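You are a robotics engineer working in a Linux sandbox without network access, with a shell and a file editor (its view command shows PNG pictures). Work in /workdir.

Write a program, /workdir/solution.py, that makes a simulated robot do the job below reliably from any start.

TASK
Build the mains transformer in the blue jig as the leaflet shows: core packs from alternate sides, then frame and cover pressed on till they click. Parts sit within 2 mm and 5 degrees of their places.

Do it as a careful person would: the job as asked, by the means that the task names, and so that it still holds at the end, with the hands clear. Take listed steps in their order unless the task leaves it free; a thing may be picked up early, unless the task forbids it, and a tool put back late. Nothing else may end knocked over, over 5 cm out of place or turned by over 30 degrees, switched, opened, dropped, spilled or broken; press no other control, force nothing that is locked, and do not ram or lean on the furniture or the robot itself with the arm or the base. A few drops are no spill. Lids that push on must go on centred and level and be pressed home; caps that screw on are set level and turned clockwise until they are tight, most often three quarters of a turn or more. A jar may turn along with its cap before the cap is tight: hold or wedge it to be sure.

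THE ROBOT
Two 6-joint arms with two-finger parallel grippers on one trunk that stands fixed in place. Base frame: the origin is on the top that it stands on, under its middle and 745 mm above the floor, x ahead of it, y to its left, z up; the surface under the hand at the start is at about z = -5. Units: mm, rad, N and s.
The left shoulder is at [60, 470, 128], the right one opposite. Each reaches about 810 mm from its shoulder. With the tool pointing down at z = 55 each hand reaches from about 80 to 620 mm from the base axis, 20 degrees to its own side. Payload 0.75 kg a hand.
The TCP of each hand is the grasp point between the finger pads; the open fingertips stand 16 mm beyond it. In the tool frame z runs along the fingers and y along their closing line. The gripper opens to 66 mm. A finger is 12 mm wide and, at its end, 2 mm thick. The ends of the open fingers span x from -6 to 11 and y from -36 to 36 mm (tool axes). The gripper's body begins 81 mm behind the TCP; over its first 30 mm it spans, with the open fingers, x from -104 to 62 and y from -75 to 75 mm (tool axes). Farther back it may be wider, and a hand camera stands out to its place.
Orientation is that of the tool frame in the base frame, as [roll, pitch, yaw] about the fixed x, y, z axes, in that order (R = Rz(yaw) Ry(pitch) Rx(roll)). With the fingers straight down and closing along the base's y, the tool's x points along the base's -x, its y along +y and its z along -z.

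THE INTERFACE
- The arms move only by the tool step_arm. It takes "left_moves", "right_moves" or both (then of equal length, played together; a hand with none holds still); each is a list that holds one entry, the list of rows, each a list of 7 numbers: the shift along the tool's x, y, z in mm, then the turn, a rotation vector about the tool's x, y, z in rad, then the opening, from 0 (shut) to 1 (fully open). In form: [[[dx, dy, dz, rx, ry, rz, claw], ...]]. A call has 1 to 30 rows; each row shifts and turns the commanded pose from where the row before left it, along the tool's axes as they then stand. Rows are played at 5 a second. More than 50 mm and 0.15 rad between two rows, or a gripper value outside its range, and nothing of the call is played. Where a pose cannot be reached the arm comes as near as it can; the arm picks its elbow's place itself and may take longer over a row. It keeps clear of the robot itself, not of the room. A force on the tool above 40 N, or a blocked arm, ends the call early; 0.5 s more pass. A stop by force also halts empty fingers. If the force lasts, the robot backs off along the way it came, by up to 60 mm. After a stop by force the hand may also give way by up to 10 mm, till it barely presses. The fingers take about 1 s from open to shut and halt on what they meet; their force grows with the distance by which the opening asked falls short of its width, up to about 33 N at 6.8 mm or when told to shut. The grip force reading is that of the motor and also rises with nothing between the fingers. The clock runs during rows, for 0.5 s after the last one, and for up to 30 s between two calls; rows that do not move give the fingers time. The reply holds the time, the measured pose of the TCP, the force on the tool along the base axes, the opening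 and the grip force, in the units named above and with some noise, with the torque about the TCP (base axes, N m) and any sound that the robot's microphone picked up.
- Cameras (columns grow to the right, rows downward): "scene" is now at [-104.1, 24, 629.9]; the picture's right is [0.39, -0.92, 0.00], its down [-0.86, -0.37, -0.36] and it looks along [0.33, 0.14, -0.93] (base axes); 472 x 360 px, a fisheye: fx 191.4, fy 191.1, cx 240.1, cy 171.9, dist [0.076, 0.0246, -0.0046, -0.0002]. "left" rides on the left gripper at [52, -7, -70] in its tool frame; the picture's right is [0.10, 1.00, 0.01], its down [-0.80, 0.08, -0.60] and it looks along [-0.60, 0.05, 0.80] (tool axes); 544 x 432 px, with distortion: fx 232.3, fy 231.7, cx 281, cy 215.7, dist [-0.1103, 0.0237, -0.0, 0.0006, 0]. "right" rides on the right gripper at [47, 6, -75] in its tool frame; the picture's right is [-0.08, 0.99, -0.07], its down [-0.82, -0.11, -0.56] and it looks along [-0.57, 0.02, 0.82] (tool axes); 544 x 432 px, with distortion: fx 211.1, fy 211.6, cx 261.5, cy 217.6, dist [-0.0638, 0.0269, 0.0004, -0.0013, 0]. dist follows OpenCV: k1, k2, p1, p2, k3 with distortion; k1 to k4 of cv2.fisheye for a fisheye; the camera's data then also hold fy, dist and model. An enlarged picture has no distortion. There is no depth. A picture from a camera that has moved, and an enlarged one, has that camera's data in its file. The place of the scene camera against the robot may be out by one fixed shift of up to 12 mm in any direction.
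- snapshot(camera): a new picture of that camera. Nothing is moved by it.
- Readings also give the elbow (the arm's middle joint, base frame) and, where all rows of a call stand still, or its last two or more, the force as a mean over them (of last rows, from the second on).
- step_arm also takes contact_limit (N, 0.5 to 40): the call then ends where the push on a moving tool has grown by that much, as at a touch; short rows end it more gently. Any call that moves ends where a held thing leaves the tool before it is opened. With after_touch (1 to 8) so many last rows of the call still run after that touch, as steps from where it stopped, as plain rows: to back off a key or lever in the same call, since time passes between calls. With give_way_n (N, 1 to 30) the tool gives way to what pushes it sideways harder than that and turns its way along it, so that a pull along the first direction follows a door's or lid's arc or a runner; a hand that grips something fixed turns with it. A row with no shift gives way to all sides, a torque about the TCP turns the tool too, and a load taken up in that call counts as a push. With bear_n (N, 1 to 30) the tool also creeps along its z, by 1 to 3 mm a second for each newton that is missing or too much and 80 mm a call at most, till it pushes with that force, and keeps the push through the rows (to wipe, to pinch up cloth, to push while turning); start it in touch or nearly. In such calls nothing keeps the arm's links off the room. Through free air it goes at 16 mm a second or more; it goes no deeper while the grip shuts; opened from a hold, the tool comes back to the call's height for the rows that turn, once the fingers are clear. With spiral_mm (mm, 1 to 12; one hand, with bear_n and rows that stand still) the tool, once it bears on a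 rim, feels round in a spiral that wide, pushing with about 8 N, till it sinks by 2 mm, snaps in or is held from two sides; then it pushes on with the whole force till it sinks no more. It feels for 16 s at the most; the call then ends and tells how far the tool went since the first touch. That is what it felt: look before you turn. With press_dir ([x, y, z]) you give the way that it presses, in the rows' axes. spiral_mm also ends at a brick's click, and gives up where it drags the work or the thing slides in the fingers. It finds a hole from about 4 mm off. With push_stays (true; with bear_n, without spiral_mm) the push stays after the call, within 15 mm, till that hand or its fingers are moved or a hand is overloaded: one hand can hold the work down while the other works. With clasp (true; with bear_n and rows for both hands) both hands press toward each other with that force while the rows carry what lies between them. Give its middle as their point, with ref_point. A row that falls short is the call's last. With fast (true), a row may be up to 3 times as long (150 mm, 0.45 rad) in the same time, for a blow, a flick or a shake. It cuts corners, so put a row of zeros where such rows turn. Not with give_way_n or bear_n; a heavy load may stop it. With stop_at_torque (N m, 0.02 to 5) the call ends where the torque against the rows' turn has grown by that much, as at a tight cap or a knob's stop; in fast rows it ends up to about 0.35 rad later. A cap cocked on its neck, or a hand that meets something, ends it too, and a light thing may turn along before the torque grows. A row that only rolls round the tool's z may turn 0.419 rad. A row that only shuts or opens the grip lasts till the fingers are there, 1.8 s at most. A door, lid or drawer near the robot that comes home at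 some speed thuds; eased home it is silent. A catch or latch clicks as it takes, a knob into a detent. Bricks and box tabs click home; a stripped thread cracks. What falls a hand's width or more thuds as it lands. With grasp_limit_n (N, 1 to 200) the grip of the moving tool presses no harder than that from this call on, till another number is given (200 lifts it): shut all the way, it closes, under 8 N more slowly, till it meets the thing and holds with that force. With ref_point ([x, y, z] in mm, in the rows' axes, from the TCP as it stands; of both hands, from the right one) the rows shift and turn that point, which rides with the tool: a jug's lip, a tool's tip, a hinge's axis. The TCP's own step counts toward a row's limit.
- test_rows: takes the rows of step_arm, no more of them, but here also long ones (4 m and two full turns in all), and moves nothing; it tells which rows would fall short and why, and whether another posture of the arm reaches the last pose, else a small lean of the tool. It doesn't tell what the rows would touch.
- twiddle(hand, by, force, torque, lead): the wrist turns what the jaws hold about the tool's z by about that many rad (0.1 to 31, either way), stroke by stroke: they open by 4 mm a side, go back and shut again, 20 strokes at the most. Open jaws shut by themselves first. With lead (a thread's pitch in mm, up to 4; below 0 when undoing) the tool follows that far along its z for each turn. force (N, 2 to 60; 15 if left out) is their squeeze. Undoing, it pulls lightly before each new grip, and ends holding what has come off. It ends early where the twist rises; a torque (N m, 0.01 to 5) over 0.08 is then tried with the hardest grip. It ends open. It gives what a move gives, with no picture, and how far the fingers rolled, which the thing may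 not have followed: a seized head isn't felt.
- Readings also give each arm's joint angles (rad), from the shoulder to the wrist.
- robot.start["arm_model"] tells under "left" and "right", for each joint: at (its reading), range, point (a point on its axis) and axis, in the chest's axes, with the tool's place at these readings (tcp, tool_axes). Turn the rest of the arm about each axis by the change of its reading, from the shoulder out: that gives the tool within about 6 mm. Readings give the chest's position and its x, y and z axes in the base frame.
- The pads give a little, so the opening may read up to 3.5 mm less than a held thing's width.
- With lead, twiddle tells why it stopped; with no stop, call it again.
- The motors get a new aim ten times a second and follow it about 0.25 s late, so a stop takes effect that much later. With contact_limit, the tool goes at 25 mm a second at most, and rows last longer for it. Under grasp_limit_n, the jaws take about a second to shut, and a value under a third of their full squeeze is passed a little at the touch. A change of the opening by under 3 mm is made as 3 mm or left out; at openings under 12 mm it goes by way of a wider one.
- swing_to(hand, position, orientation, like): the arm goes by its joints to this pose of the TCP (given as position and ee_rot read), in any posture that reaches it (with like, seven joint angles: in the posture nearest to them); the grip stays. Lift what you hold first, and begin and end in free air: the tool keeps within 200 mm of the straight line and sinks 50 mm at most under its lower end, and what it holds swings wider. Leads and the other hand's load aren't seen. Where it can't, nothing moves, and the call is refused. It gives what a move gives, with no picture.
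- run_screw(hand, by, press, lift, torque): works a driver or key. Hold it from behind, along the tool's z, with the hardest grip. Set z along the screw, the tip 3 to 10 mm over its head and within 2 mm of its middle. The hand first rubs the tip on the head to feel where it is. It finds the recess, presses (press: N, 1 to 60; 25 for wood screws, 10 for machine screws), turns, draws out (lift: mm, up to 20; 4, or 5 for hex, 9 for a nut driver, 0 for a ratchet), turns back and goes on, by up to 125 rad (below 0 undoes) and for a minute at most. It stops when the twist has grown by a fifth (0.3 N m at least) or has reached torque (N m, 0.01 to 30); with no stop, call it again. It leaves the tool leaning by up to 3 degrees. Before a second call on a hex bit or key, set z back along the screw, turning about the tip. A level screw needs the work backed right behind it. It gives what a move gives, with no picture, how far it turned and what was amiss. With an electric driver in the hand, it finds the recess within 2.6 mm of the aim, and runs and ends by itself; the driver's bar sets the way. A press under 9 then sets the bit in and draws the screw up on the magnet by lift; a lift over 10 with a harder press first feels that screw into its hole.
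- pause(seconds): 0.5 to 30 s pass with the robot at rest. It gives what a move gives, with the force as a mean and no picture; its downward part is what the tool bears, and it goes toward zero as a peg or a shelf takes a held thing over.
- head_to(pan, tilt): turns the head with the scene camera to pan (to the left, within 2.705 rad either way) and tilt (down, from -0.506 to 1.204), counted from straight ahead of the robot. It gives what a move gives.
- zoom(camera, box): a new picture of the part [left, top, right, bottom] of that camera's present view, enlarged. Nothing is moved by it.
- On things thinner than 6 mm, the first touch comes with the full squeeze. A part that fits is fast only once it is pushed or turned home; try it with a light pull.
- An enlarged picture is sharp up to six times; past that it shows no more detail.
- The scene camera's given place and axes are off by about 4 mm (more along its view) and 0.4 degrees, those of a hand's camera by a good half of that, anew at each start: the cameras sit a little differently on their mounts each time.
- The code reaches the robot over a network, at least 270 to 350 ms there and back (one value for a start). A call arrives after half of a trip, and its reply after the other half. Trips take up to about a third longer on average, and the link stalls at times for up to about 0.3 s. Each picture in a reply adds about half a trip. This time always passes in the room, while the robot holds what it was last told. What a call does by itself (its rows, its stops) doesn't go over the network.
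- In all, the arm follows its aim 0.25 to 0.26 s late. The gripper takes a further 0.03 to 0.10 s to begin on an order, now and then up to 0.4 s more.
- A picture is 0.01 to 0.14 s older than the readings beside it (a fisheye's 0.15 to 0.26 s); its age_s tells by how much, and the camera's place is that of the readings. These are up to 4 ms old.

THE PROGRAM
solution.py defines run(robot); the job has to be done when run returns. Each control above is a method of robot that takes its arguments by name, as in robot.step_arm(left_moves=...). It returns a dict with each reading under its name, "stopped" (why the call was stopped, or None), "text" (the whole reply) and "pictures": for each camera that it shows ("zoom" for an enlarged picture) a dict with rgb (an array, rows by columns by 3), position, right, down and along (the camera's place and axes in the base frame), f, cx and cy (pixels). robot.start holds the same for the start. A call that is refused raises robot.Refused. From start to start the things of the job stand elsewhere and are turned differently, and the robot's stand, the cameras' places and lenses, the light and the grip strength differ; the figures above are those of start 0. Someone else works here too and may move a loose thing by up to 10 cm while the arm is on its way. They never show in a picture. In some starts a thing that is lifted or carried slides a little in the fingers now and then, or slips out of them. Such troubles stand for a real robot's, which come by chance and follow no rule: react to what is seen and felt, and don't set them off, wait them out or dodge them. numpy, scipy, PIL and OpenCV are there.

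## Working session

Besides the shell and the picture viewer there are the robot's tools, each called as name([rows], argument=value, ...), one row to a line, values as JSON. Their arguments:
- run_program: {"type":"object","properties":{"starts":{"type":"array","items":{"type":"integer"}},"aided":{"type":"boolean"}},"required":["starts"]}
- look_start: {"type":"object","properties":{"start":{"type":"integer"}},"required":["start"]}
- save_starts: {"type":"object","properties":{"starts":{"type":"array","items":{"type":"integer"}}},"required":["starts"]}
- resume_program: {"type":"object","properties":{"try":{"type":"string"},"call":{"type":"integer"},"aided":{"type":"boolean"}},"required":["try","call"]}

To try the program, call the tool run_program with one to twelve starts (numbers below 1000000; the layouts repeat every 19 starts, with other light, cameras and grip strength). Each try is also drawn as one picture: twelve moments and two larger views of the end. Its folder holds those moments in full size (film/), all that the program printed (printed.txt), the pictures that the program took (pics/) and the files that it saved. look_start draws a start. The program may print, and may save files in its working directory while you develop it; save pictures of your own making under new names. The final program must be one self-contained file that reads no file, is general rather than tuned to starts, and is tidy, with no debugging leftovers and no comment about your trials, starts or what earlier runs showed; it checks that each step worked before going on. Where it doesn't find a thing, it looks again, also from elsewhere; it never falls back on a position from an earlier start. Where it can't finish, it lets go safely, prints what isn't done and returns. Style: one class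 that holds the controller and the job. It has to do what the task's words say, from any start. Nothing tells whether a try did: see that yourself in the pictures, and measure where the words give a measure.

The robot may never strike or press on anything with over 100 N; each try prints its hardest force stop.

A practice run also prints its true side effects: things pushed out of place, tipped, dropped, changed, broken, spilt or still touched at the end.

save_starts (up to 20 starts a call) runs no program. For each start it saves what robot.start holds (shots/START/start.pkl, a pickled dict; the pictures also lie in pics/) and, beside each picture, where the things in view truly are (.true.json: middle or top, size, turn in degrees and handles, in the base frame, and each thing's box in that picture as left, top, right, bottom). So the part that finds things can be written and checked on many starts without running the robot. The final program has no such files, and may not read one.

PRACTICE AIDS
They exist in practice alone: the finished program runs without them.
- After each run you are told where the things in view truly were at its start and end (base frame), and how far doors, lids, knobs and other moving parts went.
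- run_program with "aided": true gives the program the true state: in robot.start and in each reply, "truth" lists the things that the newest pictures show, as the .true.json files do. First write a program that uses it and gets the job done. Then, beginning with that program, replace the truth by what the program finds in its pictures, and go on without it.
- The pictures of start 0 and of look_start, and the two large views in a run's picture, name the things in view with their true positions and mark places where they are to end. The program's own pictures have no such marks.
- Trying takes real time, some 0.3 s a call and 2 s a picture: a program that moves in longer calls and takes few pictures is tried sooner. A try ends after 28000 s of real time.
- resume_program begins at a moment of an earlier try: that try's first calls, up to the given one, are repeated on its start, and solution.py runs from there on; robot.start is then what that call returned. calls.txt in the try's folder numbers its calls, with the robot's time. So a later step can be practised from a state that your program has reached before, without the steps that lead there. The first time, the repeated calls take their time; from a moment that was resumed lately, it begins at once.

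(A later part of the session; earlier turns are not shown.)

```bash
cd /workdir && cat src/f_motion.py
```

```text
# -------------------------------------------------------------- controller

# What the filter estimates.  For each arm: six joint offsets, four terms of sag, a fixed and
# a wandering error of the tool.  Then the things' scale, the jig and the part in view.
ARM_DOUBT = np.r_[[0.03] * 6, [0.006] * 4, [0.8] * 3, [0.005] * 3, [0.35] * 3, [0.002] * 3]
SCALE_SLOT, JIG_SLOTS, PART_SLOTS = 44, np.arange(45, 51), np.arange(51, 57)
FULL_OPENING = 66.0

# The leaflet's steps: each part and its place on the jig, whose x runs from left to right.
STEPS = [Body(COIL, shift(z=-POCKET)),
         *[Body(shape, turn(z=np.pi * (k + side)) @ shift(x, 0, k * LAYER))
           for k in range(4) for shape, side, x in ((E_PACK, 0, -4.5), (I_PACK, 1, -18))],
         Body(FRAME, frame()), Body(COVER, shift(z=41.5))]

# From where each part goes home, and how far from there it arrives, in its own frame.
ENTRY = {"coil": (0, 0, POCKET + 3), "E pack": (-30, 0, 2.5), "I pack": (-4.5, 0, 2.5),
         "frame": (0, 0, 35), "cover": (0, 0, 10)}
ARRIVAL = {"coil": (0, 0, 14), "E pack": (-10, 0, 14), "I pack": (-10, 0, 14),
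           "frame": (0, 0, 30), "cover": (0, 0, 16)}

# How the fingers take each upright part: (yaw, cost) of the hand, and (x, z, cost) of their tips.
GRIPS = {"coil": ([(90, 0), (-90, 0), (0, 0.5), (180, 0.5)], [(0, 41, 0)]),
         "E pack": ([(0, 0), (180, 2)], [(-1.5, 2, 0), (-10, 2, 0.5), (7, 2, 0.5)]),
         "I pack": ([(0, 0), (180, 2)], [(-2.5, 2, 0)]),
         "frame": ([(90, 0), (-90, 0)], [(0, 26, 0)]),
         "cover": ([(0, 0), (180, 0), (90, 0), (-90, 0)], [(0, 5, 0)])}
WIDTHS = {"coil": (26.2, 33.4), "E pack": (36, 54), "I pack": (9, 54), "frame": (52.6, 54),
          "cover": (29.3, 33.3)}
WEIGHTS = {"coil": 0.6, "E pack": 0.9, "I pack": 0.3, "frame": 0.5, "cover": 0.1}
PITCHES = (0, -0.2, 0.2, -0.38, 0.38)
CLICKING = ("frame", "cover")
HOVER, MOST_LEAN = 60, 1.05
TOLERANCE = (2, 2, 2, 5 * DEG, 5 * DEG, 5 * DEG)
TURN_SLACK = (0.015, 0.015, 0.012)


class TransformerBuilder:
    """Moves the arms, keeps track of the things, and does the leaflet's steps."""

    def __init__(self, robot):
        self.robot, self.reading = robot, dict(robot.start)
        self.arms = []
        for k, hand in enumerate(HANDS):
            self.arm = SimpleNamespace(
                hand=hand, claw=1.0, errors=np.zeros(22), slots=np.arange(22) + 22 * k,
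                shoulder=np.add(robot.start["arm_model"][hand]["point"][1],
                                robot.start["chest position"]),
                lens=robot.start["pictures"][hand], mount_fix=frame(), calibrated=False,
                bias=np.zeros(6), refused=[], adrift=True)
            self.arm.command = self.arm.looked_from = self.read()
            self.arm.mount = inv(self.read()) @ camera_pose(self.arm.lens)
            self.arms.append(self.arm)
        self.doubt = np.diag(np.r_[ARM_DOUBT, ARM_DOUBT, 0.015, [10, 10, 7, 0, 0, 0.02] * 2] ** 2)
        self.fixtures = [POLE] + [Body(STAND, frame(at=arm.shoulder)) for arm in self.arms]
        self.jig = self.held = self.grip = self.way_out = self.lost = None
        self.scale, self.scene_fix, self.clicked = 1.0, frame(), False
        self.loose, self.built, self.free_spots, self.phantoms, self.scouted = [], [], [], [], []

    # ---- where the tool is

    def read(self):
        """The tool's pose by the motors."""
        angles = self.reading[self.arm.hand + "_ee_rot"]
        return frame(Rotation.from_euler("xyz", angles).as_matrix(),
                     self.reading[self.arm.hand + "_position"])

    def opening(self):
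        return self.reading[self.arm.hand + "_opening"]

    def joints(self):
        return inverse(self.arm.shoulder, self.read())

    def sag(self, q):
        """The joints' errors for each of the ten terms that model them."""
        return np.c_[np.eye(6), np.diag(jacobian(self.arm.shoulder, q)[2] / 300)[:, 1:5]]

    def true_links(self, q):
        errors = self.arm.errors
        poses = links(self.arm.shoulder, q + self.sag(q) @ errors[:10])
        poses[6] = poses[6] @ nudged(frame(), errors[10:16] + errors[16:])
        return poses

    def tool(self):
        """The tool's true pose, as far as the cameras have shown it."""
        return self.true_links(self.joints())[6]

    def joints_for(self, tool):
        """What the joints read when the tool truly is at this pose."""
        errors = self.arm.errors
        q = inverse(self.arm.shoulder, tool @ inv(nudged(frame(), errors[10:16] + errors[16:])))
        return q - self.sag(q - errors[:6]) @ errors[:10]

    # ---- moving

    def note(self, reply):
        self.reading.update(reply)
        heard = reply["text"].partition("heard:")[2].partition("\n")[0]
        self.clicked |= "snap" in heard or "click" in heard
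        return reply

    def rows(self, path):
        """The rows that lead the command through these joint angles, and where it ends."""
        pose, rows = self.arm.command, []
        for q in path:
            goal = forward(self.arm.shoulder, q)
            way = gap(pose, goal)
            for left in range(int(max(norm(way[:3]) / 45, norm(way[3:]) / 0.14)) + 1, 0, -1):
                step = inv(pose) @ between(pose, goal, 1 / left)
                step = np.r_[step[:3, 3].round(1), (rotvec(step) / DEG).round(2) * DEG]
                rows.append([*step.tolist(), self.arm.claw])
                pose = pose @ nudged(frame(), step)
        return rows, pose

    def send(self, rows, **options):
        """Plays rows.  A stop or a row that falls short is a mishap."""
        for first in range(0, len(rows), 30):
            moves = {self.arm.hand + "_moves": [rows[first:first + 30]]}
            reply = self.note(self.robot.step_arm(**moves, **options))
            if reply["stopped"] or "out of reach" in reply["text"]:
                self.arm.command, self.arm.adrift = self.read(), True
                raise RuntimeError(reply["stopped"] or "a pose was out of reach")

    def play(self, path, force=(0, 0, 0)):
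        """Leads the joints along a path while the fingertips push with a force (N)."""
        q = path[-1]
        rates = jacobian(self.arm.shoulder, q, apply(forward(self.arm.shoulder, q), TIP))[:3]
        weight = WEIGHTS[self.held.shape.name] * self.scale ** 3 if self.held else 0
        lean = self.arm.bias + np.add(force, (0, 0, weight)) @ rates / STIFFNESS
        rows, self.arm.command = self.rows([q + lean - droop(q) for q in path])
        self.send(rows)

    def reset_command(self):
        """Rows shift the commanded pose, which is only known for sure after a swing."""
        hand = self.arm.hand
        self.note(self.robot.swing_to(
            hand=hand, position=self.reading[hand + "_position"],
            orientation=self.reading[hand + "_ee_rot"], like=self.reading[hand + "_joint angles"]))
        self.arm.command, self.arm.bias, self.arm.adrift = self.read(), np.zeros(6), False

    def set_claw(self, opening):
        self.arm.claw = float(np.clip(opening / FULL_OPENING, 0, 1))
        self.send([[0.0] * 6 + [self.arm.claw]] * 2)

    def glide(self, goal, pace=3.0, force=(0, 0, 0)):
        """Moves the tool straight; each joint's command leads by what its friction takes."""
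        start = self.tool()
        way = gap(start, goal)
        count = int(max(norm(way[:3]), 150 * norm(way[3:])) / pace) + 3
        shares = 1 - np.linspace(1, 0, count + 1) ** 1.4
        path = np.array([self.joints_for(between(start, goal, share)) for share in shares])
        pull = np.clip(np.diff(path, axis=0) / np.diff(shares)[:, None] / 0.002, -1, 1)
        self.play([path[0] + 0.7 * drag(path[0]) * pull[0], *(path[1:] + drag(path[-1]) * pull)], force)
        DBG.move(self, 'glide', path[-1], path[0], force)  # dbg

    def business_end(self):
        """The point that has to be placed, in the tool's frame."""
        return self.held.pose[:3, 3] if self.held else TIP

    def miss(self, goal):
        """The shift and the turn that would bring the business end to where the goal has it."""
        end = frame(at=self.business_end())
        return gap(self.tool() @ end, goal @ end)

    def trim(self, goal, aside, height, force=None):
        """Mends a small miss with the few joints that serve best; the others stay stuck.

        A dying shake takes those joints through their friction.  With a force, the
        tool bears on something; without, what is left of the miss tunes the commands.
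        """
        q, slack = self.joints(), np.array([aside, aside, height, *TURN_SLACK])
        rates = jacobian(self.arm.shoulder, q, apply(self.read(), self.business_end()))
        rates, miss = rates / slack[:, None], self.miss(goal) / slack

        def step_of(free):
            return np.linalg.lstsq(rates * free, miss, rcond=None)[0]

        def expected(free):
            return norm(np.c_[rates @ step_of(free) - miss, 0.4 * rates * SCATTER * free])

        choices = np.array(list(itertools.product((0, 1), repeat=6)))[1:]
        free = min(choices if force is None else choices[choices[:, 1] == 1], key=expected)
        target, shake = q + step_of(free), (drag(q) + BREAKAWAY) * free
        self.play([target + shake * (1.3 - 0.13 * k) * (-1) ** k for k in range(8)] + [target],
                  (0, 0, 0) if force is None else force)
        DBG.move(self, 'trim', target, q, force)  # dbg
        if force is None:
            self.arm.bias += 0.3 * free * np.clip(target - self.joints(), -0.01, 0.01)

    def settle(self, goal, aside, height, force=None, tries=8):
        """Trims until the business end is within a slack (mm) of where the goal has it."""
        if norm(self.miss(goal)[:3]) > 4 and force is None:
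            self.glide(goal)
        for _ in range(tries):
            miss = np.abs(self.miss(goal))
            if norm(miss[:2]) < aside and (miss[2:] < (height, *TURN_SLACK)).all():
                break
            self.trim(goal, aside, height, force)
        DBG.say('settle', _, self.miss(goal) * DBG.U, force)  # dbg

    def rise(self, by):
        self.glide(shift(z=by) @ self.tool(), 5.0)

    # ---- finding a way

    def table(self):
        return self.jig.pose[2, 3] - DECK * self.scale if self.jig else 0.0

    def assembly(self):
        return [Body(b.shape, self.jig.pose @ b.pose, self.scale) for b in self.built]

    def things(self):
        return [self.jig, *self.assembly(), *self.loose] if self.jig else []

    def room(self, path, working=False):
        """The room that the arm has at each of these joint angles.

        The fingertips of a working hand don't count.  The robot keeps its arm off the
        pole by the readings, so these count there, too.
        """
        ends = finger_backs(58, (15, 28, 42, 56)) if working else finger_backs(self.opening())
        if self.held and not working:
            box = np.linspace(self.held.shape.low, self.held.shape.high, 4) * self.scale
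            ends = np.r_[ends, apply(self.held.pose, block(*box.T))]
        spheres = np.r_[SPHERES, np.c_[np.full(len(ends), 6), ends, np.zeros(len(ends))]]
        poses = np.array([(self.true_links(q), links(self.arm.shoulder, q)) for q in path])
        on = poses[:, :, spheres[:, 0].astype(int)].swapaxes(0, 1)
        true, read = np.einsum("kpsij,sj->kpsi", on[..., :3, :3], spheres[:, 1:4]) + on[..., :3, 3]
        least = np.minimum(true[..., 2] - self.table(), clearance(POLE, read))
        for body in self.fixtures:
            own = (spheres[:, 0] == 1) * (body.shape is STAND)
            least = np.minimum(least, clearance(body, true) + 1000 * own)
        for body in self.things():
            least = np.minimum(least, clearance(body, true) + 1000 * working * (spheres[:, 4] == 0))
        return (least - spheres[:, 4]).min(1)

    def room_at(self, tool):
        """The room that the arm has for work at a tool pose; none if it can't be there."""
        q = self.joints_for(tool)
        if within_range(q) and all(np.abs(q - bad).max() > 0.05 for bad in self.arm.refused):
            return self.room([q], working=True)[0]
        return 0.0

    def route(self, goal):
        """Joint angles at the corners of a free way to the goal, as low and short as may be."""
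        start = self.joints()
        ends, rooms = [self.true_links(q)[6] for q in (start, goal)], self.room([start, goal])

        def via(pose, height, radius):
            out = pose[:2, 3] - self.arm.shoulder[:2]
            place = self.arm.shoulder[:2] + out * min(1, radius / norm(out))
            return self.joints_for(frame(pose[:3, :3], (*place, max(height, pose[2, 3]))))

        def free(path):
            places = np.array([self.true_links(q)[6, :3, 3] for q in path])
            needed = [room - 1.5 + 0.08 * norms(places - end[:3, 3])
                      for room, end in zip(rooms, ends)]
            return (self.room(path) > np.minimum(np.minimum(*needed), 15)).all()

        low, top = sorted(pose[2, 3] for pose in ends)
        detours = itertools.product((low, top, top + 30, top + 70, top + 130, 330, 380),
                                    (900, 480, 400, 320, 240, 170))
        for height, radius in sorted(detours, key=lambda d: d[0] - 0.3 * min(d[1], 550)):
            for lift in (height, min(height, top + 30), low):
                way = [start, via(ends[0], lift, 900), via(ends[0], height, radius),
                       via(ends[1], height, radius), via(ends[1], lift, 900), goal]
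                if (all(within_range(q) or norm(q - start) < 1e-3 for q in way)
                        and free(self.along(way, 15))):
                    return way
        self.arm.refused.append(goal)
        raise RuntimeError("there is no free way for the arm")

    def along(self, way, stride):
        """Joint angles along a way, about a stride (mm) apart."""
        path = []
        for a, b in zip(way, way[1:]):
            speed = np.max([np.abs(jacobian(self.arm.shoulder, q) @ (b - a)) for q in (a, b)], 0)
            count = int(np.ceil(max(norm(speed[:3]), 200 * norm(speed[3:])) / stride - 0.02))
            path += [a + (b - a) * (k + 1) / count for k in range(count)]
        return path or [way[-1]]

    def travel(self, goal):
        """Goes through free air to a tool pose, or to joint angles."""
        goal = self.joints_for(goal) if goal.ndim == 2 else goal
        self.play(self.along(self.route(goal), 20 if self.held else 27) + [goal])

    def use(self, arm):
        """Makes this arm the working one; the other gets out of its way."""
        if arm is not self.arm:
            self.park()
            self.arm = arm

    def park(self):
        if np.abs(self.joints() - PARKED).max() > 0.1:
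            self.travel(PARKED)
```

```bash
cd /workdir && cat src/g_look.py
```

```text
    # ---- looking with a hand camera

    def zoom(self, camera, lens, points):
        """An enlarged picture that covers points given in the camera's frame."""
        uv, size = project(lens, points), np.array(lens["rgb"].shape[1::-1])
        low, high = np.clip(uv.min(0), 0, size - 60), np.clip(uv.max(0), 60, size)
        centre, half = (low + high) / 2, np.maximum((high - low) / 2, 30)
        box = np.r_[np.maximum(centre - half, 0), np.minimum(centre + half, size)]
        return self.robot.zoom(camera=camera, box=box.astype(int).tolist())["pictures"]["zoom"]

    def camera(self):
        return self.tool() @ self.arm.mount_fix @ self.arm.mount

    def hand_view(self, points, margin):
        local = apply(inv(self.camera()), points)[:, None] + block(both(margin), both(margin), [0])
        picture = self.zoom(self.arm.hand, self.arm.lens, local.reshape(-1, 3))
        return make_view(picture, self.tool() @ self.arm.mount_fix @ inv(self.read())
                         @ camera_pose(picture))

    def in_hand(self):
        return moved(self.held, self.tool())

    def in_the_way(self, body):
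        """What may hide parts of a body from the hand camera."""
        near = [b for b in self.things() + ([self.in_hand()] if self.held else [])
                if norm(middle(b) - middle(body)) < 170
                and (b.shape is not body.shape or norm(middle(b) - middle(body)) > 5)]
        return [Body(fingers_shape(self.opening()), self.tool()), *near]

    def calibrate_camera(self):
        """Finds how the camera truly sits against the fingers."""
        view = self.hand_view([self.tool()[:3, 3]], 55)
        fingers = Body(fingers_shape(self.opening()), self.tool())
        guesses = [moved(fingers, frame(at=view.pose[:3, 2] * d)) for d in range(-8, 9, 2)]
        best = max((fit(view, guess, (), spread(3, 3, 0.004, 0.004), fingers.pose, 1.0)
                    for guess in sweep(view, guesses, (), 9, 3, 0.5, 1.0)),
                   key=lambda found: found.support)
        DBG.view('fingers', view, [best.body], (), best.support, gap(fingers.pose, best.body.pose))  # dbg
        if best.support > 0.5:
            self.arm.mount_fix = inv(best.body.pose) @ fingers.pose @ self.arm.mount_fix
            self.arm.calibrated = True

    def sensitivity(self, body, slots):
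        """How the seen pose of a body departs from the believed one with each unknown."""
        q, tool, at = self.joints(), self.tool(), body.pose[:3, 3]
        joints = jacobian(self.arm.shoulder, q + self.arm.errors[:6], at) @ self.sag(q)
        axes = np.kron(np.eye(2), tool[:3, :3])
        axes[:3, 3:] = np.cross(tool[:3, :3].T, at - tool[:3, 3]).T
        rates = np.zeros((6, len(self.doubt)))
        rates[:, self.arm.slots] = -np.c_[joints, axes, axes]
        rates[:3, SCALE_SLOT] = self.camera()[:3, 3] - at
        rates[:, slots] = np.eye(6)
        return rates

    def forget(self, slots, doubt, keep=0.0):
        """Lets what is known of some unknowns fade towards a given doubt."""
        self.doubt[slots] *= keep
        self.doubt[:, slots] *= keep
        self.doubt[slots, slots] += (1 - keep ** 2) * np.square(doubt)

    def learn(self, body, slots, found):
        """Updates the arms' errors, the scale, the jig and a body from a sight of it."""
        errors, scale, jig = [arm.errors for arm in self.arms], self.scale, self.jig
        seen, information = inv(self.camera()) @ found.body.pose, found.information[:6, :6]
        noise = spread(0.1, 0.1, 0.002, 0.002)[:6, :6]
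        weight = np.linalg.solve(9 * np.eye(6) + information @ noise, information)
        change, now = np.zeros(len(self.doubt)), body

        def corrected(old, by):
            return Body(old.shape, nudged(old.pose, by), self.scale)

        for _ in range(3):
            rates = self.sensitivity(now, slots)
            gain = self.doubt @ rates.T @ np.linalg.solve(
                np.eye(6) + weight @ rates @ self.doubt @ rates.T, weight)
            sighted = self.camera() @ frame(seen[:3, :3], seen[:3, 3] * self.scale / scale)
            change = gain @ (gap(now.pose, sighted) + rates @ change)
            for arm, before in zip(self.arms, errors):
                arm.errors = before + change[arm.slots]
            self.scale = scale * np.exp(change[SCALE_SLOT])
            self.jig, now = corrected(jig, change[JIG_SLOTS]), corrected(body, change[slots])
        self.doubt -= gain @ rates @ self.doubt
        self.doubt = (self.doubt + self.doubt.T) / 2
        return now

    def match(self, view, body, doubt, axis=(0, 0, 1)):
        """The best fit of a body that may be off by a doubt, turned mainly about one axis."""
        others, sight = self.in_the_way(body), middle(body) - view.pose[:3, 3]
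        far, size = norm(sight), norm(body.shape.high - body.shape.low) / 2
        reach = 3 * np.sqrt(np.linalg.eigvalsh(doubt[:3, :3])[-1])
        cell = float(np.clip(reach / 12, 0.5, size / 30))

        def steps(limit, step):
            count = min(int(limit / step), 7)
            return np.arange(-count, count + 1) * max(step, limit / 7)

        turns = steps(3 * np.sqrt(axis @ doubt[3:6, 3:6] @ axis), 2 * cell / size)
        depths = steps(2.5 * np.sqrt(sight @ doubt[:3, :3] @ sight) / far ** 2, 2.5 * cell / size)
        guesses = [moved(rocked(body, np.multiply(axis, angle)), frame(at=sight * share))
                   for angle in turns for share in depths]
        starts = [body]
        if reach > 2:
            starts += sweep(view, guesses, others, reach, 3, cell, 2 * cell)
        fits = [fit(view, start, others, doubt, body.pose, 2 * cell) for start in starts]
        fits = [f._replace(support=likeness(view, f.body, others)) for f in fits]

        def merit(found):
            off = gap(body.pose, found.body.pose)
            return found.support - 0.005 * off @ np.linalg.solve(doubt[:6, :6], off)

        best = max(fits, key=merit)
        DBG.view('match ' + body.shape.name, view, [best.body], others, best.support, gap(body.pose, best.body.pose), prior=body, doubt=doubt)  # dbg
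        return best

    def locate(self, body, slots, also=()):
        """Looks at a body and learns from it; None if it isn't there."""
        if not (self.arm.calibrated or self.held):
            self.calibrate_camera()
        travelled = norm(gap(self.arm.looked_from, self.read()) * [1, 1, 1, 150, 150, 150])
        keep = np.exp(-(travelled + 3) / 150)
        self.forget(self.arm.slots[16:], ARM_DOUBT[16:], keep)
        self.arm.errors[16:] *= keep
        self.arm.looked_from = self.read()
        body = body._replace(scale=self.scale)
        rates, doubt = self.sensitivity(body, slots), spread(0.5, 0.5, 0.004, 0.006)
        doubt[:6, :6] += 1.5 * rates @ self.doubt @ rates.T
        margin = 6 + 2.5 * np.sqrt(np.diag(doubt)[:2].max())
        self.view = self.hand_view(np.concatenate([corners(b) for b in (body, *also)]), margin)
        found = self.match(self.view, body, doubt)
        return self.learn(body, slots, found) if found.support > 0.55 else None

    def viewpoints(self, point, heights):
        """Tool poses from which the hand camera sees a point between the fingers."""
        eye = (self.arm.mount_fix @ self.arm.mount)[:3, 3]
        for height, pitch, yaw in itertools.product(heights, (0, -0.3, 0.3), range(0, 360, 30)):
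            pose = turn(z=yaw * DEG) @ DOWN @ turn(y=pitch)
            sight = pose[:3, :3] @ ((20, 0, TIP[2]) - eye)
            pose = frame(at=point - apply(pose, eye)) @ pose
            yield frame(at=sight * (self.table() + height - pose[2, 3]) / sight[2]) @ pose

    def calibrate_arm(self):
        """Looks at the jig from several sides, which shows the errors of the arm's joints."""
        visited = []
        for heights, margin in (((190, 260), 45), ((130, 190), 25), ((120, 230), 20),
                                ((120,), 20)):
            poses = [self.joints_for(pose) for pose in self.viewpoints(self.jig.pose[:3, 3], heights)
                     if self.room_at(pose) > margin]
            if not poses:
                continue
            q = max(poses, key=lambda q: min(
                (norm((q - v) * (2, 2, 2, 1, 2, 0.6)) for v in visited),
                default=-norm(q - self.joints())))
            visited.append(q)
            self.travel(q)
            self.locate(self.jig, JIG_SLOTS)
            DBG.say('cal', self.arm.hand, self.arm.errors[:10] * 1e3, self.scale, self.jig.pose[:3, 3], yaw_of(self.jig.pose) / DEG)  # dbg

    # ---- looking with the scene camera

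    def overview(self, pan):
        self.note(self.robot.head_to(pan=float(pan), tilt=1.15))
        self.scene = self.robot.snapshot(camera="scene")["pictures"]["scene"]
        return self.scene

    def scene_view(self, point, half):
        """An enlarged view of the table about a point, past the camera's pole."""
        pan = np.clip(np.round(np.arctan2(point[1], point[0] + 30) / 0.75), -3, 3) * 0.75
        if abs(pan - self.reading["head pan, tilt"][0]) > 0.1:
            self.overview(pan)
        around = point + block((-half, 0, half), (-half, 0, half), [0])
        picture = self.zoom("scene", self.scene,
                            apply(inv(self.scene_fix @ camera_pose(self.scene)), around))
        return make_view(picture, self.scene_fix @ camera_pose(picture))

    def find_jig(self):
        for pan in (0.0, 1.5, -1.5):
            picture = self.overview(pan)
            _, tone = table_plan(picture, np.arange(-100, 400, 10), np.arange(-300, 300, 10), 0)
            for slab in blue_slabs(picture, np.median(tone, (0, 1)), 5):
                view = self.scene_view(slab[:3, 3], 140)
                guesses = [Body(JIG, shift(z=20) @ slab @ turn(z=a * DEG), scale)
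                           for a in range(-8, 9, 2) for scale in np.arange(0.88, 1.13, 0.03)]
                for guess in sweep(view, guesses, [POLE], 30, 3, 2):
                    found = fit(view, grounded(view, guess, -5), [POLE],
                                spread(20, 0.5, 0.003, 0.1, 0.05), reach=4)
                    DBG.view('scene jig', view, [found.body], [POLE], found.support)  # dbg
                    if found.support > 0.65:
                        pose = found.body.pose
                        self.jig = placed(found.body, flat(*pose[:3, 3], yaw_of(pose)))
                        self.scale = found.body.scale
                        return
        raise RuntimeError("the jig was not found")

    def find_leaflet(self):
        """Finds the leaflet, and lets the jig's x run from its reader's left to right."""
        found = []
        for pan in (2.25, 0.0, -2.25):
            found.append(match_leaflet(self.overview(pan), self.table(), self.jig.pose[:3, 3]))
            if found[-1][0] > 0.7:
                break
        score, leaflet = max(found, key=lambda item: item[0])
        DBG.say('leaflet', score, leaflet.pose[:3, 3], yaw_of(leaflet.pose) / DEG)  # dbg
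        if score < 0.5:
            raise RuntimeError("the leaflet was not found")
        self.fixtures.append(leaflet)
        if leaflet.pose[:3, 0] @ self.jig.pose[:3, 0] < 0:
            self.jig = placed(self.jig, self.jig.pose @ turn(z=np.pi))

    # ---- finding the parts

    def busy_spots(self, view, centre, white, fingers):
        """The spots of a tile that show something, their hues and what hides them."""
        for spot in centre + block(*[np.arange(-105, 106, 70)] * 2, [0]):
            points, others = spot + block(*[np.arange(-36, 37, 2)] * 2, [15]), []
            for body in (*self.fixtures, *fingers):
                hidden = hides(body, view.pose[:3, 3], points, 8)
                points, others = points[~hidden], others + [body] * bool(hidden.any())
            uv = pixels(view, points)
            uv = (uv[inside(view, uv)] / 2).astype(int)
            if len(uv) < 100:
                continue
            hue = hues(colours(view, points), white)
            if (edge_maps(view, 2)[:, uv[:, 1], uv[:, 0]].max(0) > 0.5).sum() >= 25:
                yield spot, hue, others + [b for b in self.things() if clearance(b, spot) < 80]
            elif len(uv) > 1300 and hue["grey"].mean() > 0.97 and all(
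                    norm(spot - known) > 50 for known in self.free_spots):
                self.free_spots.append(spot)

    def scan(self, view, centre, shapes, disorder, fingers=()):
        """Rates where parts might lie in one tile of the table."""
        white, found = table_colour(view.picture["rgb"]), []
        for spot, hue, others in self.busy_spots(view, centre, white, fingers):
            for shape in (shape for shape in shapes if hue[shape.hue].sum() > 15):
                if disorder == LEANING:
                    levels = [0, DECK - 3] if clearance(self.jig, spot) < 40 else [0]
                else:
                    levels = [0, REST] if is_pack(shape) and hue["orange"].sum() > 15 else [0]
                for level in levels:
                    guesses = [set_on(Body(shape, pose, 1.0 if is_rest(shape) else self.scale),
                                      spot + (0, 0, level)) for pose in attitudes(shape, disorder)]
                    found += search(view, guesses, 42, others, white, disorder == LEANING)
        DBG.view('scan', view, [b for s, b in found if s > 0.5], fingers, max([s for s, b in found], default=0), doubt=centre)  # dbg
        return found

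    def missing(self):
        """The shapes of the things that still matter and whose places are not known."""
        shapes = RESTS + [step.shape for step in STEPS[len(self.built):]]
        for part in self.loose:
            del shapes[[shape.name for shape in shapes].index(part.shape.name)]
        return {shape.name: shape for shape in shapes}

    def can_lie(self, body):
        """Whether a body has room where it is and something to lie on."""
        parts = [part for part in self.loose if not is_rest(part.shape)]
        if not is_rest(body.shape) and any(
                overlap(body, part, -5) and middle(body)[2] < corners(part)[:, 2].max()
                and middle(part)[2] < corners(body)[:, 2].max() + 20 for part in parts):
            return False
        if any(collides(body, other) for other in self.things() + self.fixtures):
            return False
        sunk = moved(body, shift(z=-8))
        return corners(sunk)[:, 2].min() < self.table() + REST or any(
            collides(sunk, other) for other in self.things())

    def adopt(self, found, least):
        """Takes the best of what a scan has found for the missing things."""
        for score, body in sorted(found, key=lambda item: (item[1].shape is I_PACK, -item[0])):
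            body = body if leans(body) else levelled(body)
            refuted = sum(b.shape is body.shape and overlap(body, b, -5) for b in self.phantoms)
            if (score > least + 0.1 * refuted and body.shape.name in self.missing()
                    and self.can_lie(body)):
                self.loose.append(body)
                DBG.say('found', body.shape.name, score, middle(body), yaw_of(body.pose) / DEG, body.pose[2, :3])  # dbg

    def tiles(self):
        return sorted(block((-170, 110, 390), (-420, -140, 140, 420), [self.table()]),
                      key=lambda centre: np.arctan2(centre[1], centre[0] + 30))

    def survey(self, centres, shapes, disorder, least=0.5):
        """Looks tiles of the table over with the scene camera."""
        self.park()
        self.adopt([item for centre in centres for item in self.scan(
            self.scene_view(centre, 180), centre, shapes, disorder)], least)

    def scout(self, centre, shapes, disorder, least=0.65):
        """Looks one tile of the table over with a hand camera, each time from another side."""
        centre = np.array([*centre[:2], self.table()])
        for arm in sorted(self.arms, key=lambda arm: norm(arm.shoulder - centre)):
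            self.use(arm)
            poses = [self.joints_for(pose) for pose in self.viewpoints(centre, (150,))
                     if self.room_at(pose) > 20]
            if poses:
                break
        else:
            return
        self.scouted.append(min(poses, key=lambda q: norm(q - self.joints()) + 5 * sum(
            np.exp(-norm((q - before) * (5, 5, 5, 1, 1, 0.5))) for before in self.scouted)))
        self.set_claw(FULL_OPENING)
        self.travel(self.scouted[-1])
        view = self.hand_view(centre + block(both(110), both(110), [0]), 10)
        fingers = [Body(fingers_shape(self.opening()), self.tool())]
        for shape in shapes:
            if shape.name in self.missing():
                self.adopt(self.scan(view, centre, [shape], disorder, fingers), least)

    def look_for(self, shape, last_seen, disorder=UPRIGHT):
        """Looks for a part around where it was last seen, and everywhere if there is no other."""
        near = np.array([*last_seen[:2], self.table()])
        close = [(self.scout, near, disorder, 0.75), (self.survey, [near], UPRIGHT, 0.8),
                 (self.scout, near, LEANING, 0.65), (self.scout, near, LEANING, 0.6)]
        grid = sorted(block(range(-200, 601, 160), range(-560, 561, 160), [self.table()]),
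                      key=lambda centre: norm(centre - near))
        wide = [(self.survey, self.tiles(), LYING, 0.65)]
        wide += [(self.scout, centre, LEANING, 0.65) for centre in grid]
        for k, (look, where, how, least) in enumerate(close + wide):
            if shape.name not in self.missing() or (k >= len(close) and self.parts(shape)):
                return
            look(where, [shape], how, least)

    def parts(self, shape):
        """The loose parts of a shape, with their numbers."""
        return [item for item in enumerate(self.loose) if item[1].shape is shape]

    def find_parts(self):
        """The scene camera finds the parts; a hand camera makes sure of the packs."""
        self.survey(self.tiles(), [COIL, FRAME, COVER, E_PACK, I_PACK], UPRIGHT)
        for pack, rest in zip((E_PACK, I_PACK), RESTS):
            spots = np.array([middle(part) for _, part in self.parts(pack)])
            self.loose = [part for part in self.loose if part.shape is not pack]
            for _ in range(2):
                if len(spots) and {pack.name, rest.name} & set(self.missing()):
                    centre = spots[norms(spots - spots[0]) < 140].mean(0)
                    self.scout(centre, [pack, rest], UPRIGHT, 0.6)
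```

```bash
cd /workdir && head -c 29000 src/h_job.py
```

```text
    # ---- choosing a grasp

    def grips(self, shape, any_way=False):
        """Costs and tool poses, in the part's frame, of the ways to hold it in the jig."""
        (yaws, spots), pitches = GRIPS[shape.name], PITCHES
        if any_way:
            yaws = [(yaw, 0.7 * all((yaw - usual) % 180 for usual, _ in yaws))
                    for yaw in range(0, 360, 90)]
            spots, pitches = [(0, spots[0][1], 0)], np.arange(-31, 32) * 0.1
        for (yaw, dear), (x, z, off), pitch in itertools.product(yaws, spots, pitches):
            yield dear + off, tips_at(flat(x * self.scale, 0, z * self.scale, yaw * DEG), pitch)

    def width(self, shape, grip):
        return WIDTHS[shape.name][np.abs(grip[:2, 1]).argmax()] * self.scale

    def site(self, step):
        """A part's place on the jig; the later parts follow the coil's play in its pocket."""
        place = frame(step.pose[:3, :3], step.pose[:3, 3] * self.scale)
        if step.shape is COIL:
            return place
        coil = self.built[0].pose
        play = np.clip(apply(coil, (0, 0, 45))[:2], -0.7, 0.7)
        return flat(*play, 0, yaw_of(coil)) @ place

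    def entry(self, step):
        return self.site(step) @ frame(at=np.multiply(ENTRY[step.shape.name], self.scale))

    def arrival(self, step):
        return self.entry(step) @ shift(*ARRIVAL[step.shape.name])

    def strain(self, *tools):
        """How awkward these tool poses are; infinite if one of them cannot be taken."""
        room, lean = np.inf, lean_of(tools[0])
        for tool in tools:
            room = min(room, self.room_at(tool)) if lean < MOST_LEAN else 0
            if room < 3:
                return np.inf
        q = self.joints_for(tools[0])
        return (2 * max(0, abs(q[5]) - 2.6) + 2 * max(0, 1.0 - q[2]) + 0.5 * lean + 1.5 * lean ** 2
                + 0.04 * max(0, 20 - room) + 0.1 * max(0, 10 - room))

    def pick_cost(self, part, grip, index=None):
        """How awkward it is to take a part with this grip, between its neighbours."""
        pick, width = part.pose @ grip, self.width(part.shape, grip)
        cost = self.strain(pick, pick @ shift(z=-HOVER))
        if cost == np.inf:
            return cost
        points = apply(pick, np.r_[finger_backs(width), finger_backs(min(FULL_OPENING, width + 14))])
        raised = corners(part)[:, 2].min() > self.table() + REST / 2
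        room = min(points[:, 2].min() + 3 - self.table(), *(
            clearance(body, points).min()
            for k, body in enumerate([*self.loose, *self.assembly(), self.jig, POLE])
            if k != index and not (raised and is_rest(body.shape))))
        return cost + 0.4 * max(0, 5 - room) + 4 * (room < 0)

    def each_arm(self):
        """Lets each arm be the working one in turn, for planning; gives the cost of the change."""
        working = self.arm
        for self.arm in self.arms:
            yield 0.2 * (self.arm is not working)
        self.arm = working

    def plans(self, step, parts):
        """The ways to take one of these loose parts straight to its place."""
        poses = [self.jig.pose @ pose(step) for pose in (self.site, self.entry, self.arrival)]
        twins = [(index, rocked(part, (0, 0, angle))) for index, part in parts
                 for angle in (0, np.pi)[:1 if part.shape is E_PACK else 2]
                 if up_of(part)[2] > 0 and not leans(part)]
        plans = []
        for change in self.each_arm():
            for cost, grip in self.grips(step.shape):
                cost += change + self.strain(*(pose @ grip for pose in poses))
                plans += [Plan(cost + self.pick_cost(part, grip, index), self.arm, index, part, grip)
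                          for index, part in twins if cost < np.inf]
        return cheapest(plans)

    def relays(self, step, parts):
        """The ways to take one of these parts and set it down where it lies better."""
        holds = []
        for change in self.each_arm():
            holds += [Plan(cost + change + self.pick_cost(part, grip, index), self.arm, index, part,
                           grip) for cost, grip in self.grips(step.shape, True)
                      for index, part in parts]
        return self.with_berths(step, cheapest(holds))

    def clear_spots(self, part):
        """Spots on the table that have been seen empty, first those between a part and the jig."""
        near = 0.7 * self.jig.pose[:3, 3] + 0.3 * middle(part)
        return sorted((spot for spot in self.free_spots if all(
            clearance(body, spot + (0, 0, 5)) > 55 for body in self.things() + self.fixtures)),
            key=lambda spot: norm(spot - near))

    def with_berths(self, step, holds):
        """Adds to ways of holding a part where to set it down: upright, if the hand can."""
        plans = []
        for face in sorted(FACES, key=tilt_of):
            fitting = sorted((hold for hold in holds if lean_of(face @ hold.grip) < MOST_LEAN),
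                             key=lambda hold: hold.cost + 2 * lean_of(face @ hold.grip) ** 2)[:12]
            for spot in self.clear_spots(fitting[0].part)[:16] if fitting else []:
                for yaw in np.arange(0, 360, 45) * DEG:
                    berth = set_on(Body(step.shape, turn(z=yaw) @ face, self.scale), spot)
                    ways = cheapest([hold._replace(cost=hold.cost + self.pick_cost(berth, hold.grip))
                                     for _ in self.each_arm() for hold in fitting
                                     if hold.arm is self.arm])
                    onward = [4.0]
                    if ways and face is FACES[0]:
                        onward = [plan.cost for plan in self.plans(step, [(None, berth)])]
                    plans += [way._replace(cost=way.cost + more + 2, berth=berth)
                              for way, more in zip(ways, onward[:1])]
                if len(plans) > 8:
                    break
            if plans:
                break
        return cheapest(plans)

    # ---- taking a part

    def inspect(self, index):
        """Measures a loose part and its neighbours from above; False if it isn't there."""
        tilt = 0.003 + 0.08 * leans(self.loose[index])
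        self.forget(PART_SLOTS, (7, 7, 6, tilt, tilt, 0.04))
        near = [k for k, b in enumerate(self.loose)
                if k != index and overlap(b, self.loose[index], 25) and not is_rest(b.shape)]
        part = self.locate(self.loose[index], PART_SLOTS, [self.loose[k] for k in near])
        if part is None:
            return False
        self.loose[index] = part
        for k in near:
            other = self.loose[k]
            found = self.match(self.view, other, spread(5, 2.5, 0.005, 0.04))
            if found.support > 0.7:
                self.loose[k] = found.body
        if part.shape is I_PACK or (part.shape is COIL and not up_of(part)[2]):
            same, other = (self.match(self.view, body, spread(1.5, 1, tilt, 0.01))
                           for body in (part, lookalike(part)))
            if other.support > same.support + 0.05:
                self.loose[index] = other.body
        return True

    def grasp(self, index, grip):
        """Takes a part that has just been measured from above; False if it has gone."""
        part = self.loose[index]
        width = self.width(part.shape, grip)
        clear = TIP[2] + 6 - apply(inv(part.pose @ grip), corners(part))[:, 2].min()
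        self.set_claw(width + 14)
        self.glide(part.pose @ grip @ shift(z=-clear - 2), 6.0)
        part = self.locate(part, PART_SLOTS)
        if part is None:
            return False
        self.loose[index], pick = part, part.pose @ grip
        self.settle(pick @ shift(z=-clear), 1.5, 3.0)
        self.glide(pick, 2.5)
        self.settle(pick, 1.0, 0.8)
        relative, around = inv(self.tool()) @ part.pose, norm(self.miss(pick)[:3]) < 3
        if around:
            self.set_claw(0)
        DBG.say('closed', self.opening(), width, self.reading[self.arm.hand + '_grip_force'], self.miss(pick)[:3])  # dbg
        if not around or abs(self.opening() + 1 - width) > 4:
            self.arm.refused.append(self.joints_for(pick))
            raise RuntimeError(f"the fingers did not close on the {part.shape.name}")
        del self.loose[index]
        self.grip = grip
        self.held = placed(part, nudged(inv(grip), gap(inv(grip), relative) * (1, 0, 1, 0, 1, 0)))
        if part.shape is E_PACK and overlap(part, self.assembly()[0]):
            self.glide(part.pose @ shift(-30) @ grip)
        self.rise(18)
        return True

    def holding(self):
        return self.held and abs(self.opening() + 1 - self.width(self.held.shape, self.grip)) < 5

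    def check_held(self):
        """Measures how the part sits in the fingers."""
        self.held = self.held._replace(scale=self.scale)
        part, tool = self.in_hand(), self.tool()
        if not self.holding():
            raise RuntimeError(f"the {part.shape.name} slipped out of the fingers")
        view, axes, fits = self.hand_view(corners(part), 12), np.eye(7), []
        axes[:6, :6] = np.kron(np.eye(2), tool[:3, :3])
        for slip in (1, 2.5, 6):
            doubt = np.diag(np.square([1 + slip / 2, 0.5, 1 + slip / 2, 0.01, 0.03 * slip, 0.01, 1e-5]))
            found = self.match(view, part, axes @ doubt @ axes.T, tool[:3, 1])
            fits.append(found._replace(support=found.support - 0.03 * len(fits)))
            if found.support > 0.85:
                break
        found = max(fits, key=lambda found: found.support)
        grip = inv(found.body.pose) @ tool
        slid = gap(self.grip @ frame(at=TIP), grip @ frame(at=TIP))
        credible = found.support > 0.4 and norm(slid[:3]) < 9
        if credible:
            self.held = placed(part, inv(grip))
        if not credible or norm(slid[3:]) > 0.25:
            self.chances = 0
            raise RuntimeError(f"the {part.shape.name} has shifted in the fingers")

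    def fetch(self, step):
        """Tries to get a part for this step into a hand."""
        if not self.parts(step.shape):
            self.look_for(step.shape, self.jig.pose[:3, 3])
        parts = self.parts(step.shape)
        if not parts:
            raise LookupError(f"no {step.shape.name} can be found")
        plans = self.plans(step, parts)
        if not plans or plans[0].cost > 4:
            plans = cheapest(plans + self.relays(step, parts))
        if not plans:
            self.distrust(parts[0][0])
            raise RuntimeError(f"no hand can take the {step.shape.name}")
        cost, arm, index, part, grip, berth = plans[0]
        DBG.say('plan', cost, arm.hand, part.pose[:3, 3], grip[:3, 0], len(plans), berth and berth.pose[:3, 3])  # dbg
        self.loose[index] = part
        self.use(arm)
        self.set_claw(FULL_OPENING)
        self.travel(part.pose @ grip @ shift(z=-HOVER))
        before, there = self.pick_cost(part, grip, index), self.inspect(index)
        if there and self.pick_cost(self.loose[index], grip, index) > before + 1.5:
            return
        if there and self.grasp(index, grip):
            self.chances = 0 if berth else 2
            self.check_held()
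        else:
            self.rise(50)
            self.distrust(index)

    def distrust(self, index):
        """Looks anew for a part that doesn't seem to be where it was seen."""
        self.phantoms.append(self.loose.pop(index))
        self.look_for(self.phantoms[-1].shape, middle(self.phantoms[-1]))

    def release(self):
        """Opens the fingers where the hand stands, without strain in the arm."""
        self.held = None
        self.play([self.joints()])
        self.set_claw(self.opening() + 14)

    def set_down(self, berth):
        """Lowers the held part onto the table."""
        self.travel(shift(z=20) @ berth.pose @ inv(self.held.pose))
        self.lower(inv(self.jig.pose) @ shift(z=-10) @ berth.pose, 0.6)
        part = levelled(self.in_hand())
        self.loose.append(set_on(part, (*middle(part)[:2], self.table())))
        self.release()
        self.rise(40)

    def lay_aside(self, step):
        """Sets the held part down where it can be taken afresh."""
        hold = Plan(0, self.arm, None, self.in_hand(), inv(self.held.pose))
        plans = self.with_berths(step, [hold])
        if not plans:
            raise LookupError(f"there is no place to set the {step.shape.name} down")
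        DBG.say('berth', plans[0].cost, middle(plans[0].berth), up_of(plans[0].berth))  # dbg
        self.set_down(plans[0].berth)

    # ---- putting a part in its place

    def aim(self, place):
        """The tool pose that brings the held part to a place on the jig."""
        return self.jig.pose @ place @ inv(self.held.pose)

    def off(self, place):
        """How far the held part is from a place on the jig, along the place's axes."""
        return gap(frame(), inv(self.jig.pose @ place) @ self.in_hand().pose)

    def watch(self):
        """Measures the jig and the held part from where the hand is."""
        if self.held:
            self.check_held()
        for _ in range(2):
            if self.locate(self.jig, JIG_SLOTS):
                return
            self.forget(JIG_SLOTS, (5, 5, 3, 0, 0, 0.03), 0.7)
        raise RuntimeError("the jig was not seen")

    def lower(self, place, hardest, close=0.8):
        """Lowers the held part bit by bit, pushing harder (N) where it sticks.

        Tells whether it has come close (mm) to the height of its place.
        """
        force = 0.0
        while force <= hardest:
            height = -self.miss(self.aim(place))[2]
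            DBG.say('lower', force, self.off(place) * DBG.U, self.reading[self.arm.hand + '_force'])  # dbg
            if height < close:
                return True
            if force:
                self.trim(self.aim(shift(z=height - 1) @ place), 0.4, 2, (0, 0, -force))
            else:
                self.glide(self.aim(shift(z=max(height - 5, close - 1.8)) @ place), 2.0)
            sunk = height + self.miss(self.aim(place))[2]
            force = 0.0 if sunk > (1.5 if force else 3) else 1.3 * force + 0.25
        return False

    def slide(self, place):
        """Slides the held pack towards the coil, easing it sideways where it catches."""
        ahead, force = (self.jig.pose @ place)[:3, 0], 0.0
        while force <= 3:
            short = -self.off(place)[0]
            DBG.say('slide', force, self.off(place) * DBG.U, self.reading[self.arm.hand + '_force'])  # dbg
            if short < 0.6:
                return True
            if force:
                self.trim(self.aim(place @ shift(min(1 - short, 0))), 0.4, 1,
                          force * ahead - (0, 0, 0.3))
            else:
                self.glide(self.aim(place @ shift(min(8 - short, 0), 0, 0.5)), 2.0)
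            gained = short + self.off(place)[0]
            force = 0.0 if gained > (2 if force else 4) else 1.2 * force + 0.2
        return False

    def press(self):
        """Presses down harder and harder until it clicks."""
        q = self.joints()
        for force in np.arange(4, 40, 2.0):
            if self.clicked or norm(self.reading[self.arm.hand + "_force"]) > 33:
                break
            self.play([q] * 2, (0, 0, -force))
            DBG.say('press', force, self.reading[self.arm.hand + '_force'], gap(forward(self.arm.shoulder, q), self.read()) * DBG.U)  # dbg
        self.play([self.joints()] * 2)

    def insert(self, step):
        """Brings the held part from its entry to its place; tells whether it got there."""
        place = self.site(step)
        if step.shape.name in CLICKING:
            if self.lower(place, 6, 2.5):
                self.press()
            return self.clicked
        for _ in range(3):
            arrived = self.slide(place) if is_pack(step.shape) else self.lower(place, 3)
            if arrived:
                self.settle(self.aim(place), 0.7, 1.0, (0, 0, -0.3), 6)
            self.watch()
            DBG.say('seen', self.off(place) * DBG.U)  # dbg
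            off = np.abs(self.off(place)[:3]).max()
            if off < 1.2 or not arrived:
                break
        return off < 2.5

    def put(self, step):
        """Puts the held part in its place on the jig."""
        self.clicked, self.chances = False, self.chances - 1
        self.travel(self.aim(self.arrival(step)))
        self.watch()
        self.settle(self.aim(self.entry(step)), 2, 2)
        self.watch()
        self.settle(self.aim(self.entry(step)), 0.5, 1.2)
        self.way_out = self.aim(self.entry(step))
        if step.shape is E_PACK:
            self.settle(self.aim(self.entry(step) @ shift(z=-2)), 0.5, 0.7, (0, 0, -0.1))
        if not self.insert(step):
            raise RuntimeError(f"the {step.shape.name} would not go home")
        self.leave_in_jig()

    def leave_in_jig(self):
        self.built.append(moved(self.in_hand(), inv(self.jig.pose)))
        self.way_out, self.clicked = None, False
        self.release()
        self.rise(22)

    # ---- checking the work

    def measure(self, k):
        """Measures where a part sits on the jig; gives how far that is from its place."""
        part = self.assembly()[k]
        found = self.match(self.hand_view(corners(part), 10), part, spread(1.0, 0.6, 0.008, 0.03))
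        if found.support < 0.6:
            return np.full(6, np.inf)
        self.built[k] = moved(found.body, inv(self.jig.pose))
        DBG.say('RESULT', k, part.shape.name, gap(frame(), inv(self.site(STEPS[k])) @ self.built[k].pose) * DBG.U)  # dbg
        return gap(frame(), inv(self.site(STEPS[k])) @ self.built[k].pose)

    def pinch(self, spot):
        """Closes the fingers on the core at a spot of the jig, which squares what they meet.

        Gives the width that they felt.
        """
        plans = []
        for change in self.each_arm():
            for yaw, pitch in itertools.product((0, np.pi), PITCHES):
                grip = tips_at(spot @ turn(z=yaw), pitch)
                cost = self.strain(self.jig.pose @ grip, shift(z=40) @ self.jig.pose @ grip)
                turning = norm(self.joints_for(self.jig.pose @ grip) - self.joints())
                plans.append(Plan(cost + change + 0.02 * turning, self.arm, None, None, grip))
        if not cheapest(plans):
            return 0.0
        plan = cheapest(plans)[0]
        self.use(plan.arm)
        self.set_claw(FULL_OPENING)
        above = max(corners(part)[:, 2].max() for part in self.built[1:]) - spot[2, 3]
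        self.travel(shift(z=above + 20) @ self.jig.pose @ plan.grip)
        self.watch()
        self.settle(shift(z=above + 7) @ self.jig.pose @ plan.grip, 1.5, 3)
        self.settle(self.jig.pose @ plan.grip, 0.7, 1.2)
        self.set_claw(0)
        DBG.say('pinched', self.opening() / self.scale, self.miss(self.jig.pose @ plan.grip)[:3])  # dbg
        width = (self.opening() + 1) / self.scale
        self.release()
        self.rise(above + 20)
        self.watch()
        return width

    def close_layer(self, k):
        """Squeezes the I pack of this step against its E pack; tells whether both were felt."""
        spot = self.site(STEPS[k]) @ flat(18 * self.scale, 0, 2.5, np.pi / 2)
        return abs(self.pinch(spot) - 45) < 1.5

    def square(self, k):
        """Squares the layer that this I pack completes; tells whether it sits well."""
        felt = False
        for left in range(4, -1, -1):
            self.measure(0)
            e_off, i_off = self.measure(k - 1), self.measure(k)
            seen = np.inf not in (e_off[0], i_off[0])
            if left and (min(e_off[0], i_off[0]) < -0.8 if seen else not felt):
                felt = self.close_layer(k)
                if not (felt or seen):
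                    break
            elif left and 1.0 < abs(i_off[1]) < np.inf:
                self.pinch(self.site(STEPS[k]) @ shift(4.5 * self.scale, 0, 2.5))
            else:
                break
        return (np.abs([e_off, i_off]) < TOLERANCE).all() if seen else felt

    def check(self, step):
        """Looks whether the part that has just been put sits as it should."""
        k = len(self.built) - 1
        self.watch()
        if step.shape is I_PACK:
            good = self.square(k)
        else:
            if step.shape is not COVER and k:
                self.measure(0)
            good = (np.abs(self.measure(k)) < TOLERANCE).all()
        DBG.truth('', self.jig.pose[:3, 3])  # dbg
        if not good and step.shape.name in ("coil", "I pack"):
            self.lost = moved(self.built.pop(), self.jig.pose)
            raise RuntimeError(f"the {step.shape.name} does not sit in its place")

    def free_hand(self):
        """Gets the hand clear of the work after a mishap."""
        if self.held and self.clicked:
            self.leave_in_jig()
        way_out, self.way_out = self.way_out, None
        if self.held and not self.holding():
            self.lost, self.held = self.in_hand(), None
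        if not self.held:
            self.set_claw(self.opening() + 14)
        elif way_out is not None:
            self.glide(way_out)
        if self.tool()[2, 3] < self.table() + 150:
            self.rise(45 if self.arm.adrift or not self.held else 25)
        if self.arm.adrift:
            self.reset_command()

    def recover(self):
        """Looks anew at a part that has been dropped, and at what it may have fallen on."""
        self.free_hand()
        if self.lost:
            spot = np.r_[middle(self.lost)[:2], self.table()]
            self.loose = [part for part in self.loose
                          if part.shape is not self.lost.shape or norm(middle(part) - spot) > 60]
            self.look_for(self.lost.shape, spot, LEANING)
            self.lost = None

    # ---- the job

    def prepare(self):
        for self.arm in self.arms:
            q = self.joints()
            self.play(self.along([q, np.r_[q[0], PARKED[1:5], q[5]], PARKED], 27))
            self.reset_command()
        self.find_jig()
        self.find_leaflet()
        rough = self.jig.pose[:3, 3]
        for arm in self.arms:
            self.use(arm)
            self.calibrate_arm()
        self.scene_fix = shift(*(self.jig.pose[:2, 3] - rough[:2]))
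        self.fixtures[-1] = moved(self.fixtures[-1], frame(at=self.jig.pose[:3, 3] - rough))
        DBG.checkpoint(self, 'calibrated')  # dbg
        self.find_parts()
        self.overview(0.0)  # dbg

    def do(self, k):
        """Does one of the leaflet's steps, and tries again after a mishap."""
        step, troubled = STEPS[k], False
        for _ in range(14):
            try:
                if troubled:
                    self.recover()
                troubled = False
                DBG.checkpoint(self, step.shape.name)  # dbg
                if len(self.built) == k and not self.held:
                    self.fetch(step)
                if self.held and self.chances:
                    DBG.checkpoint(self, 'held')  # dbg
                    self.put(step)
                elif self.held:
                    self.lay_aside(step)
                if len(self.built) > k:
                    self.check(step)
                    return
            except (RuntimeError, self.robot.Refused) as mishap:
                print(f"Step {k + 1}: {mishap}.")
                DBG.say('MISHAP', mishap); DBG.checkpoint(self, 'mishap')  # dbg
                troubled = True
        raise LookupError(f"the {step.shape.name} could not be put in")

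    def build(self):
        if DBG.restore(self): self.prepare = lambda: None  # dbg
        self.prepare()
        for k in range(len(self.built), len(STEPS)):
            self.do(k)
        DBG.checkpoint(self, 'done')  # dbg
        self.park()


def run(robot):
    robot = DBG.wrap(robot, globals())  # dbg
    TransformerBuilder(robot).build()
```

```bash
cd /workdir && tail -c +29001 src/h_job.py; cat make.py
```

```text
import glob,sys,re
parts=[open(f).read().strip('\n') for f in sorted(glob.glob('/workdir/src/[a-z]_*.py'))]
s=''
for p in parts: s+=('' if not s else '\n\n' if p.startswith(' ') else '\n\n\n')+p
s+='\n'
if 'final' in sys.argv: s=''.join(l for l in s.splitlines(True) if not l.rstrip().endswith('# dbg'))
else: s=s.replace('import itertools\n','import itertools\nimport sys; sys.path.insert(0, "/workdir/dev"); import dbg as DBG\n',1)
compile(s,'solution.py','exec'); open('/workdir/solution.py','w').write(s); print(len(s.splitlines()),'lines')
```

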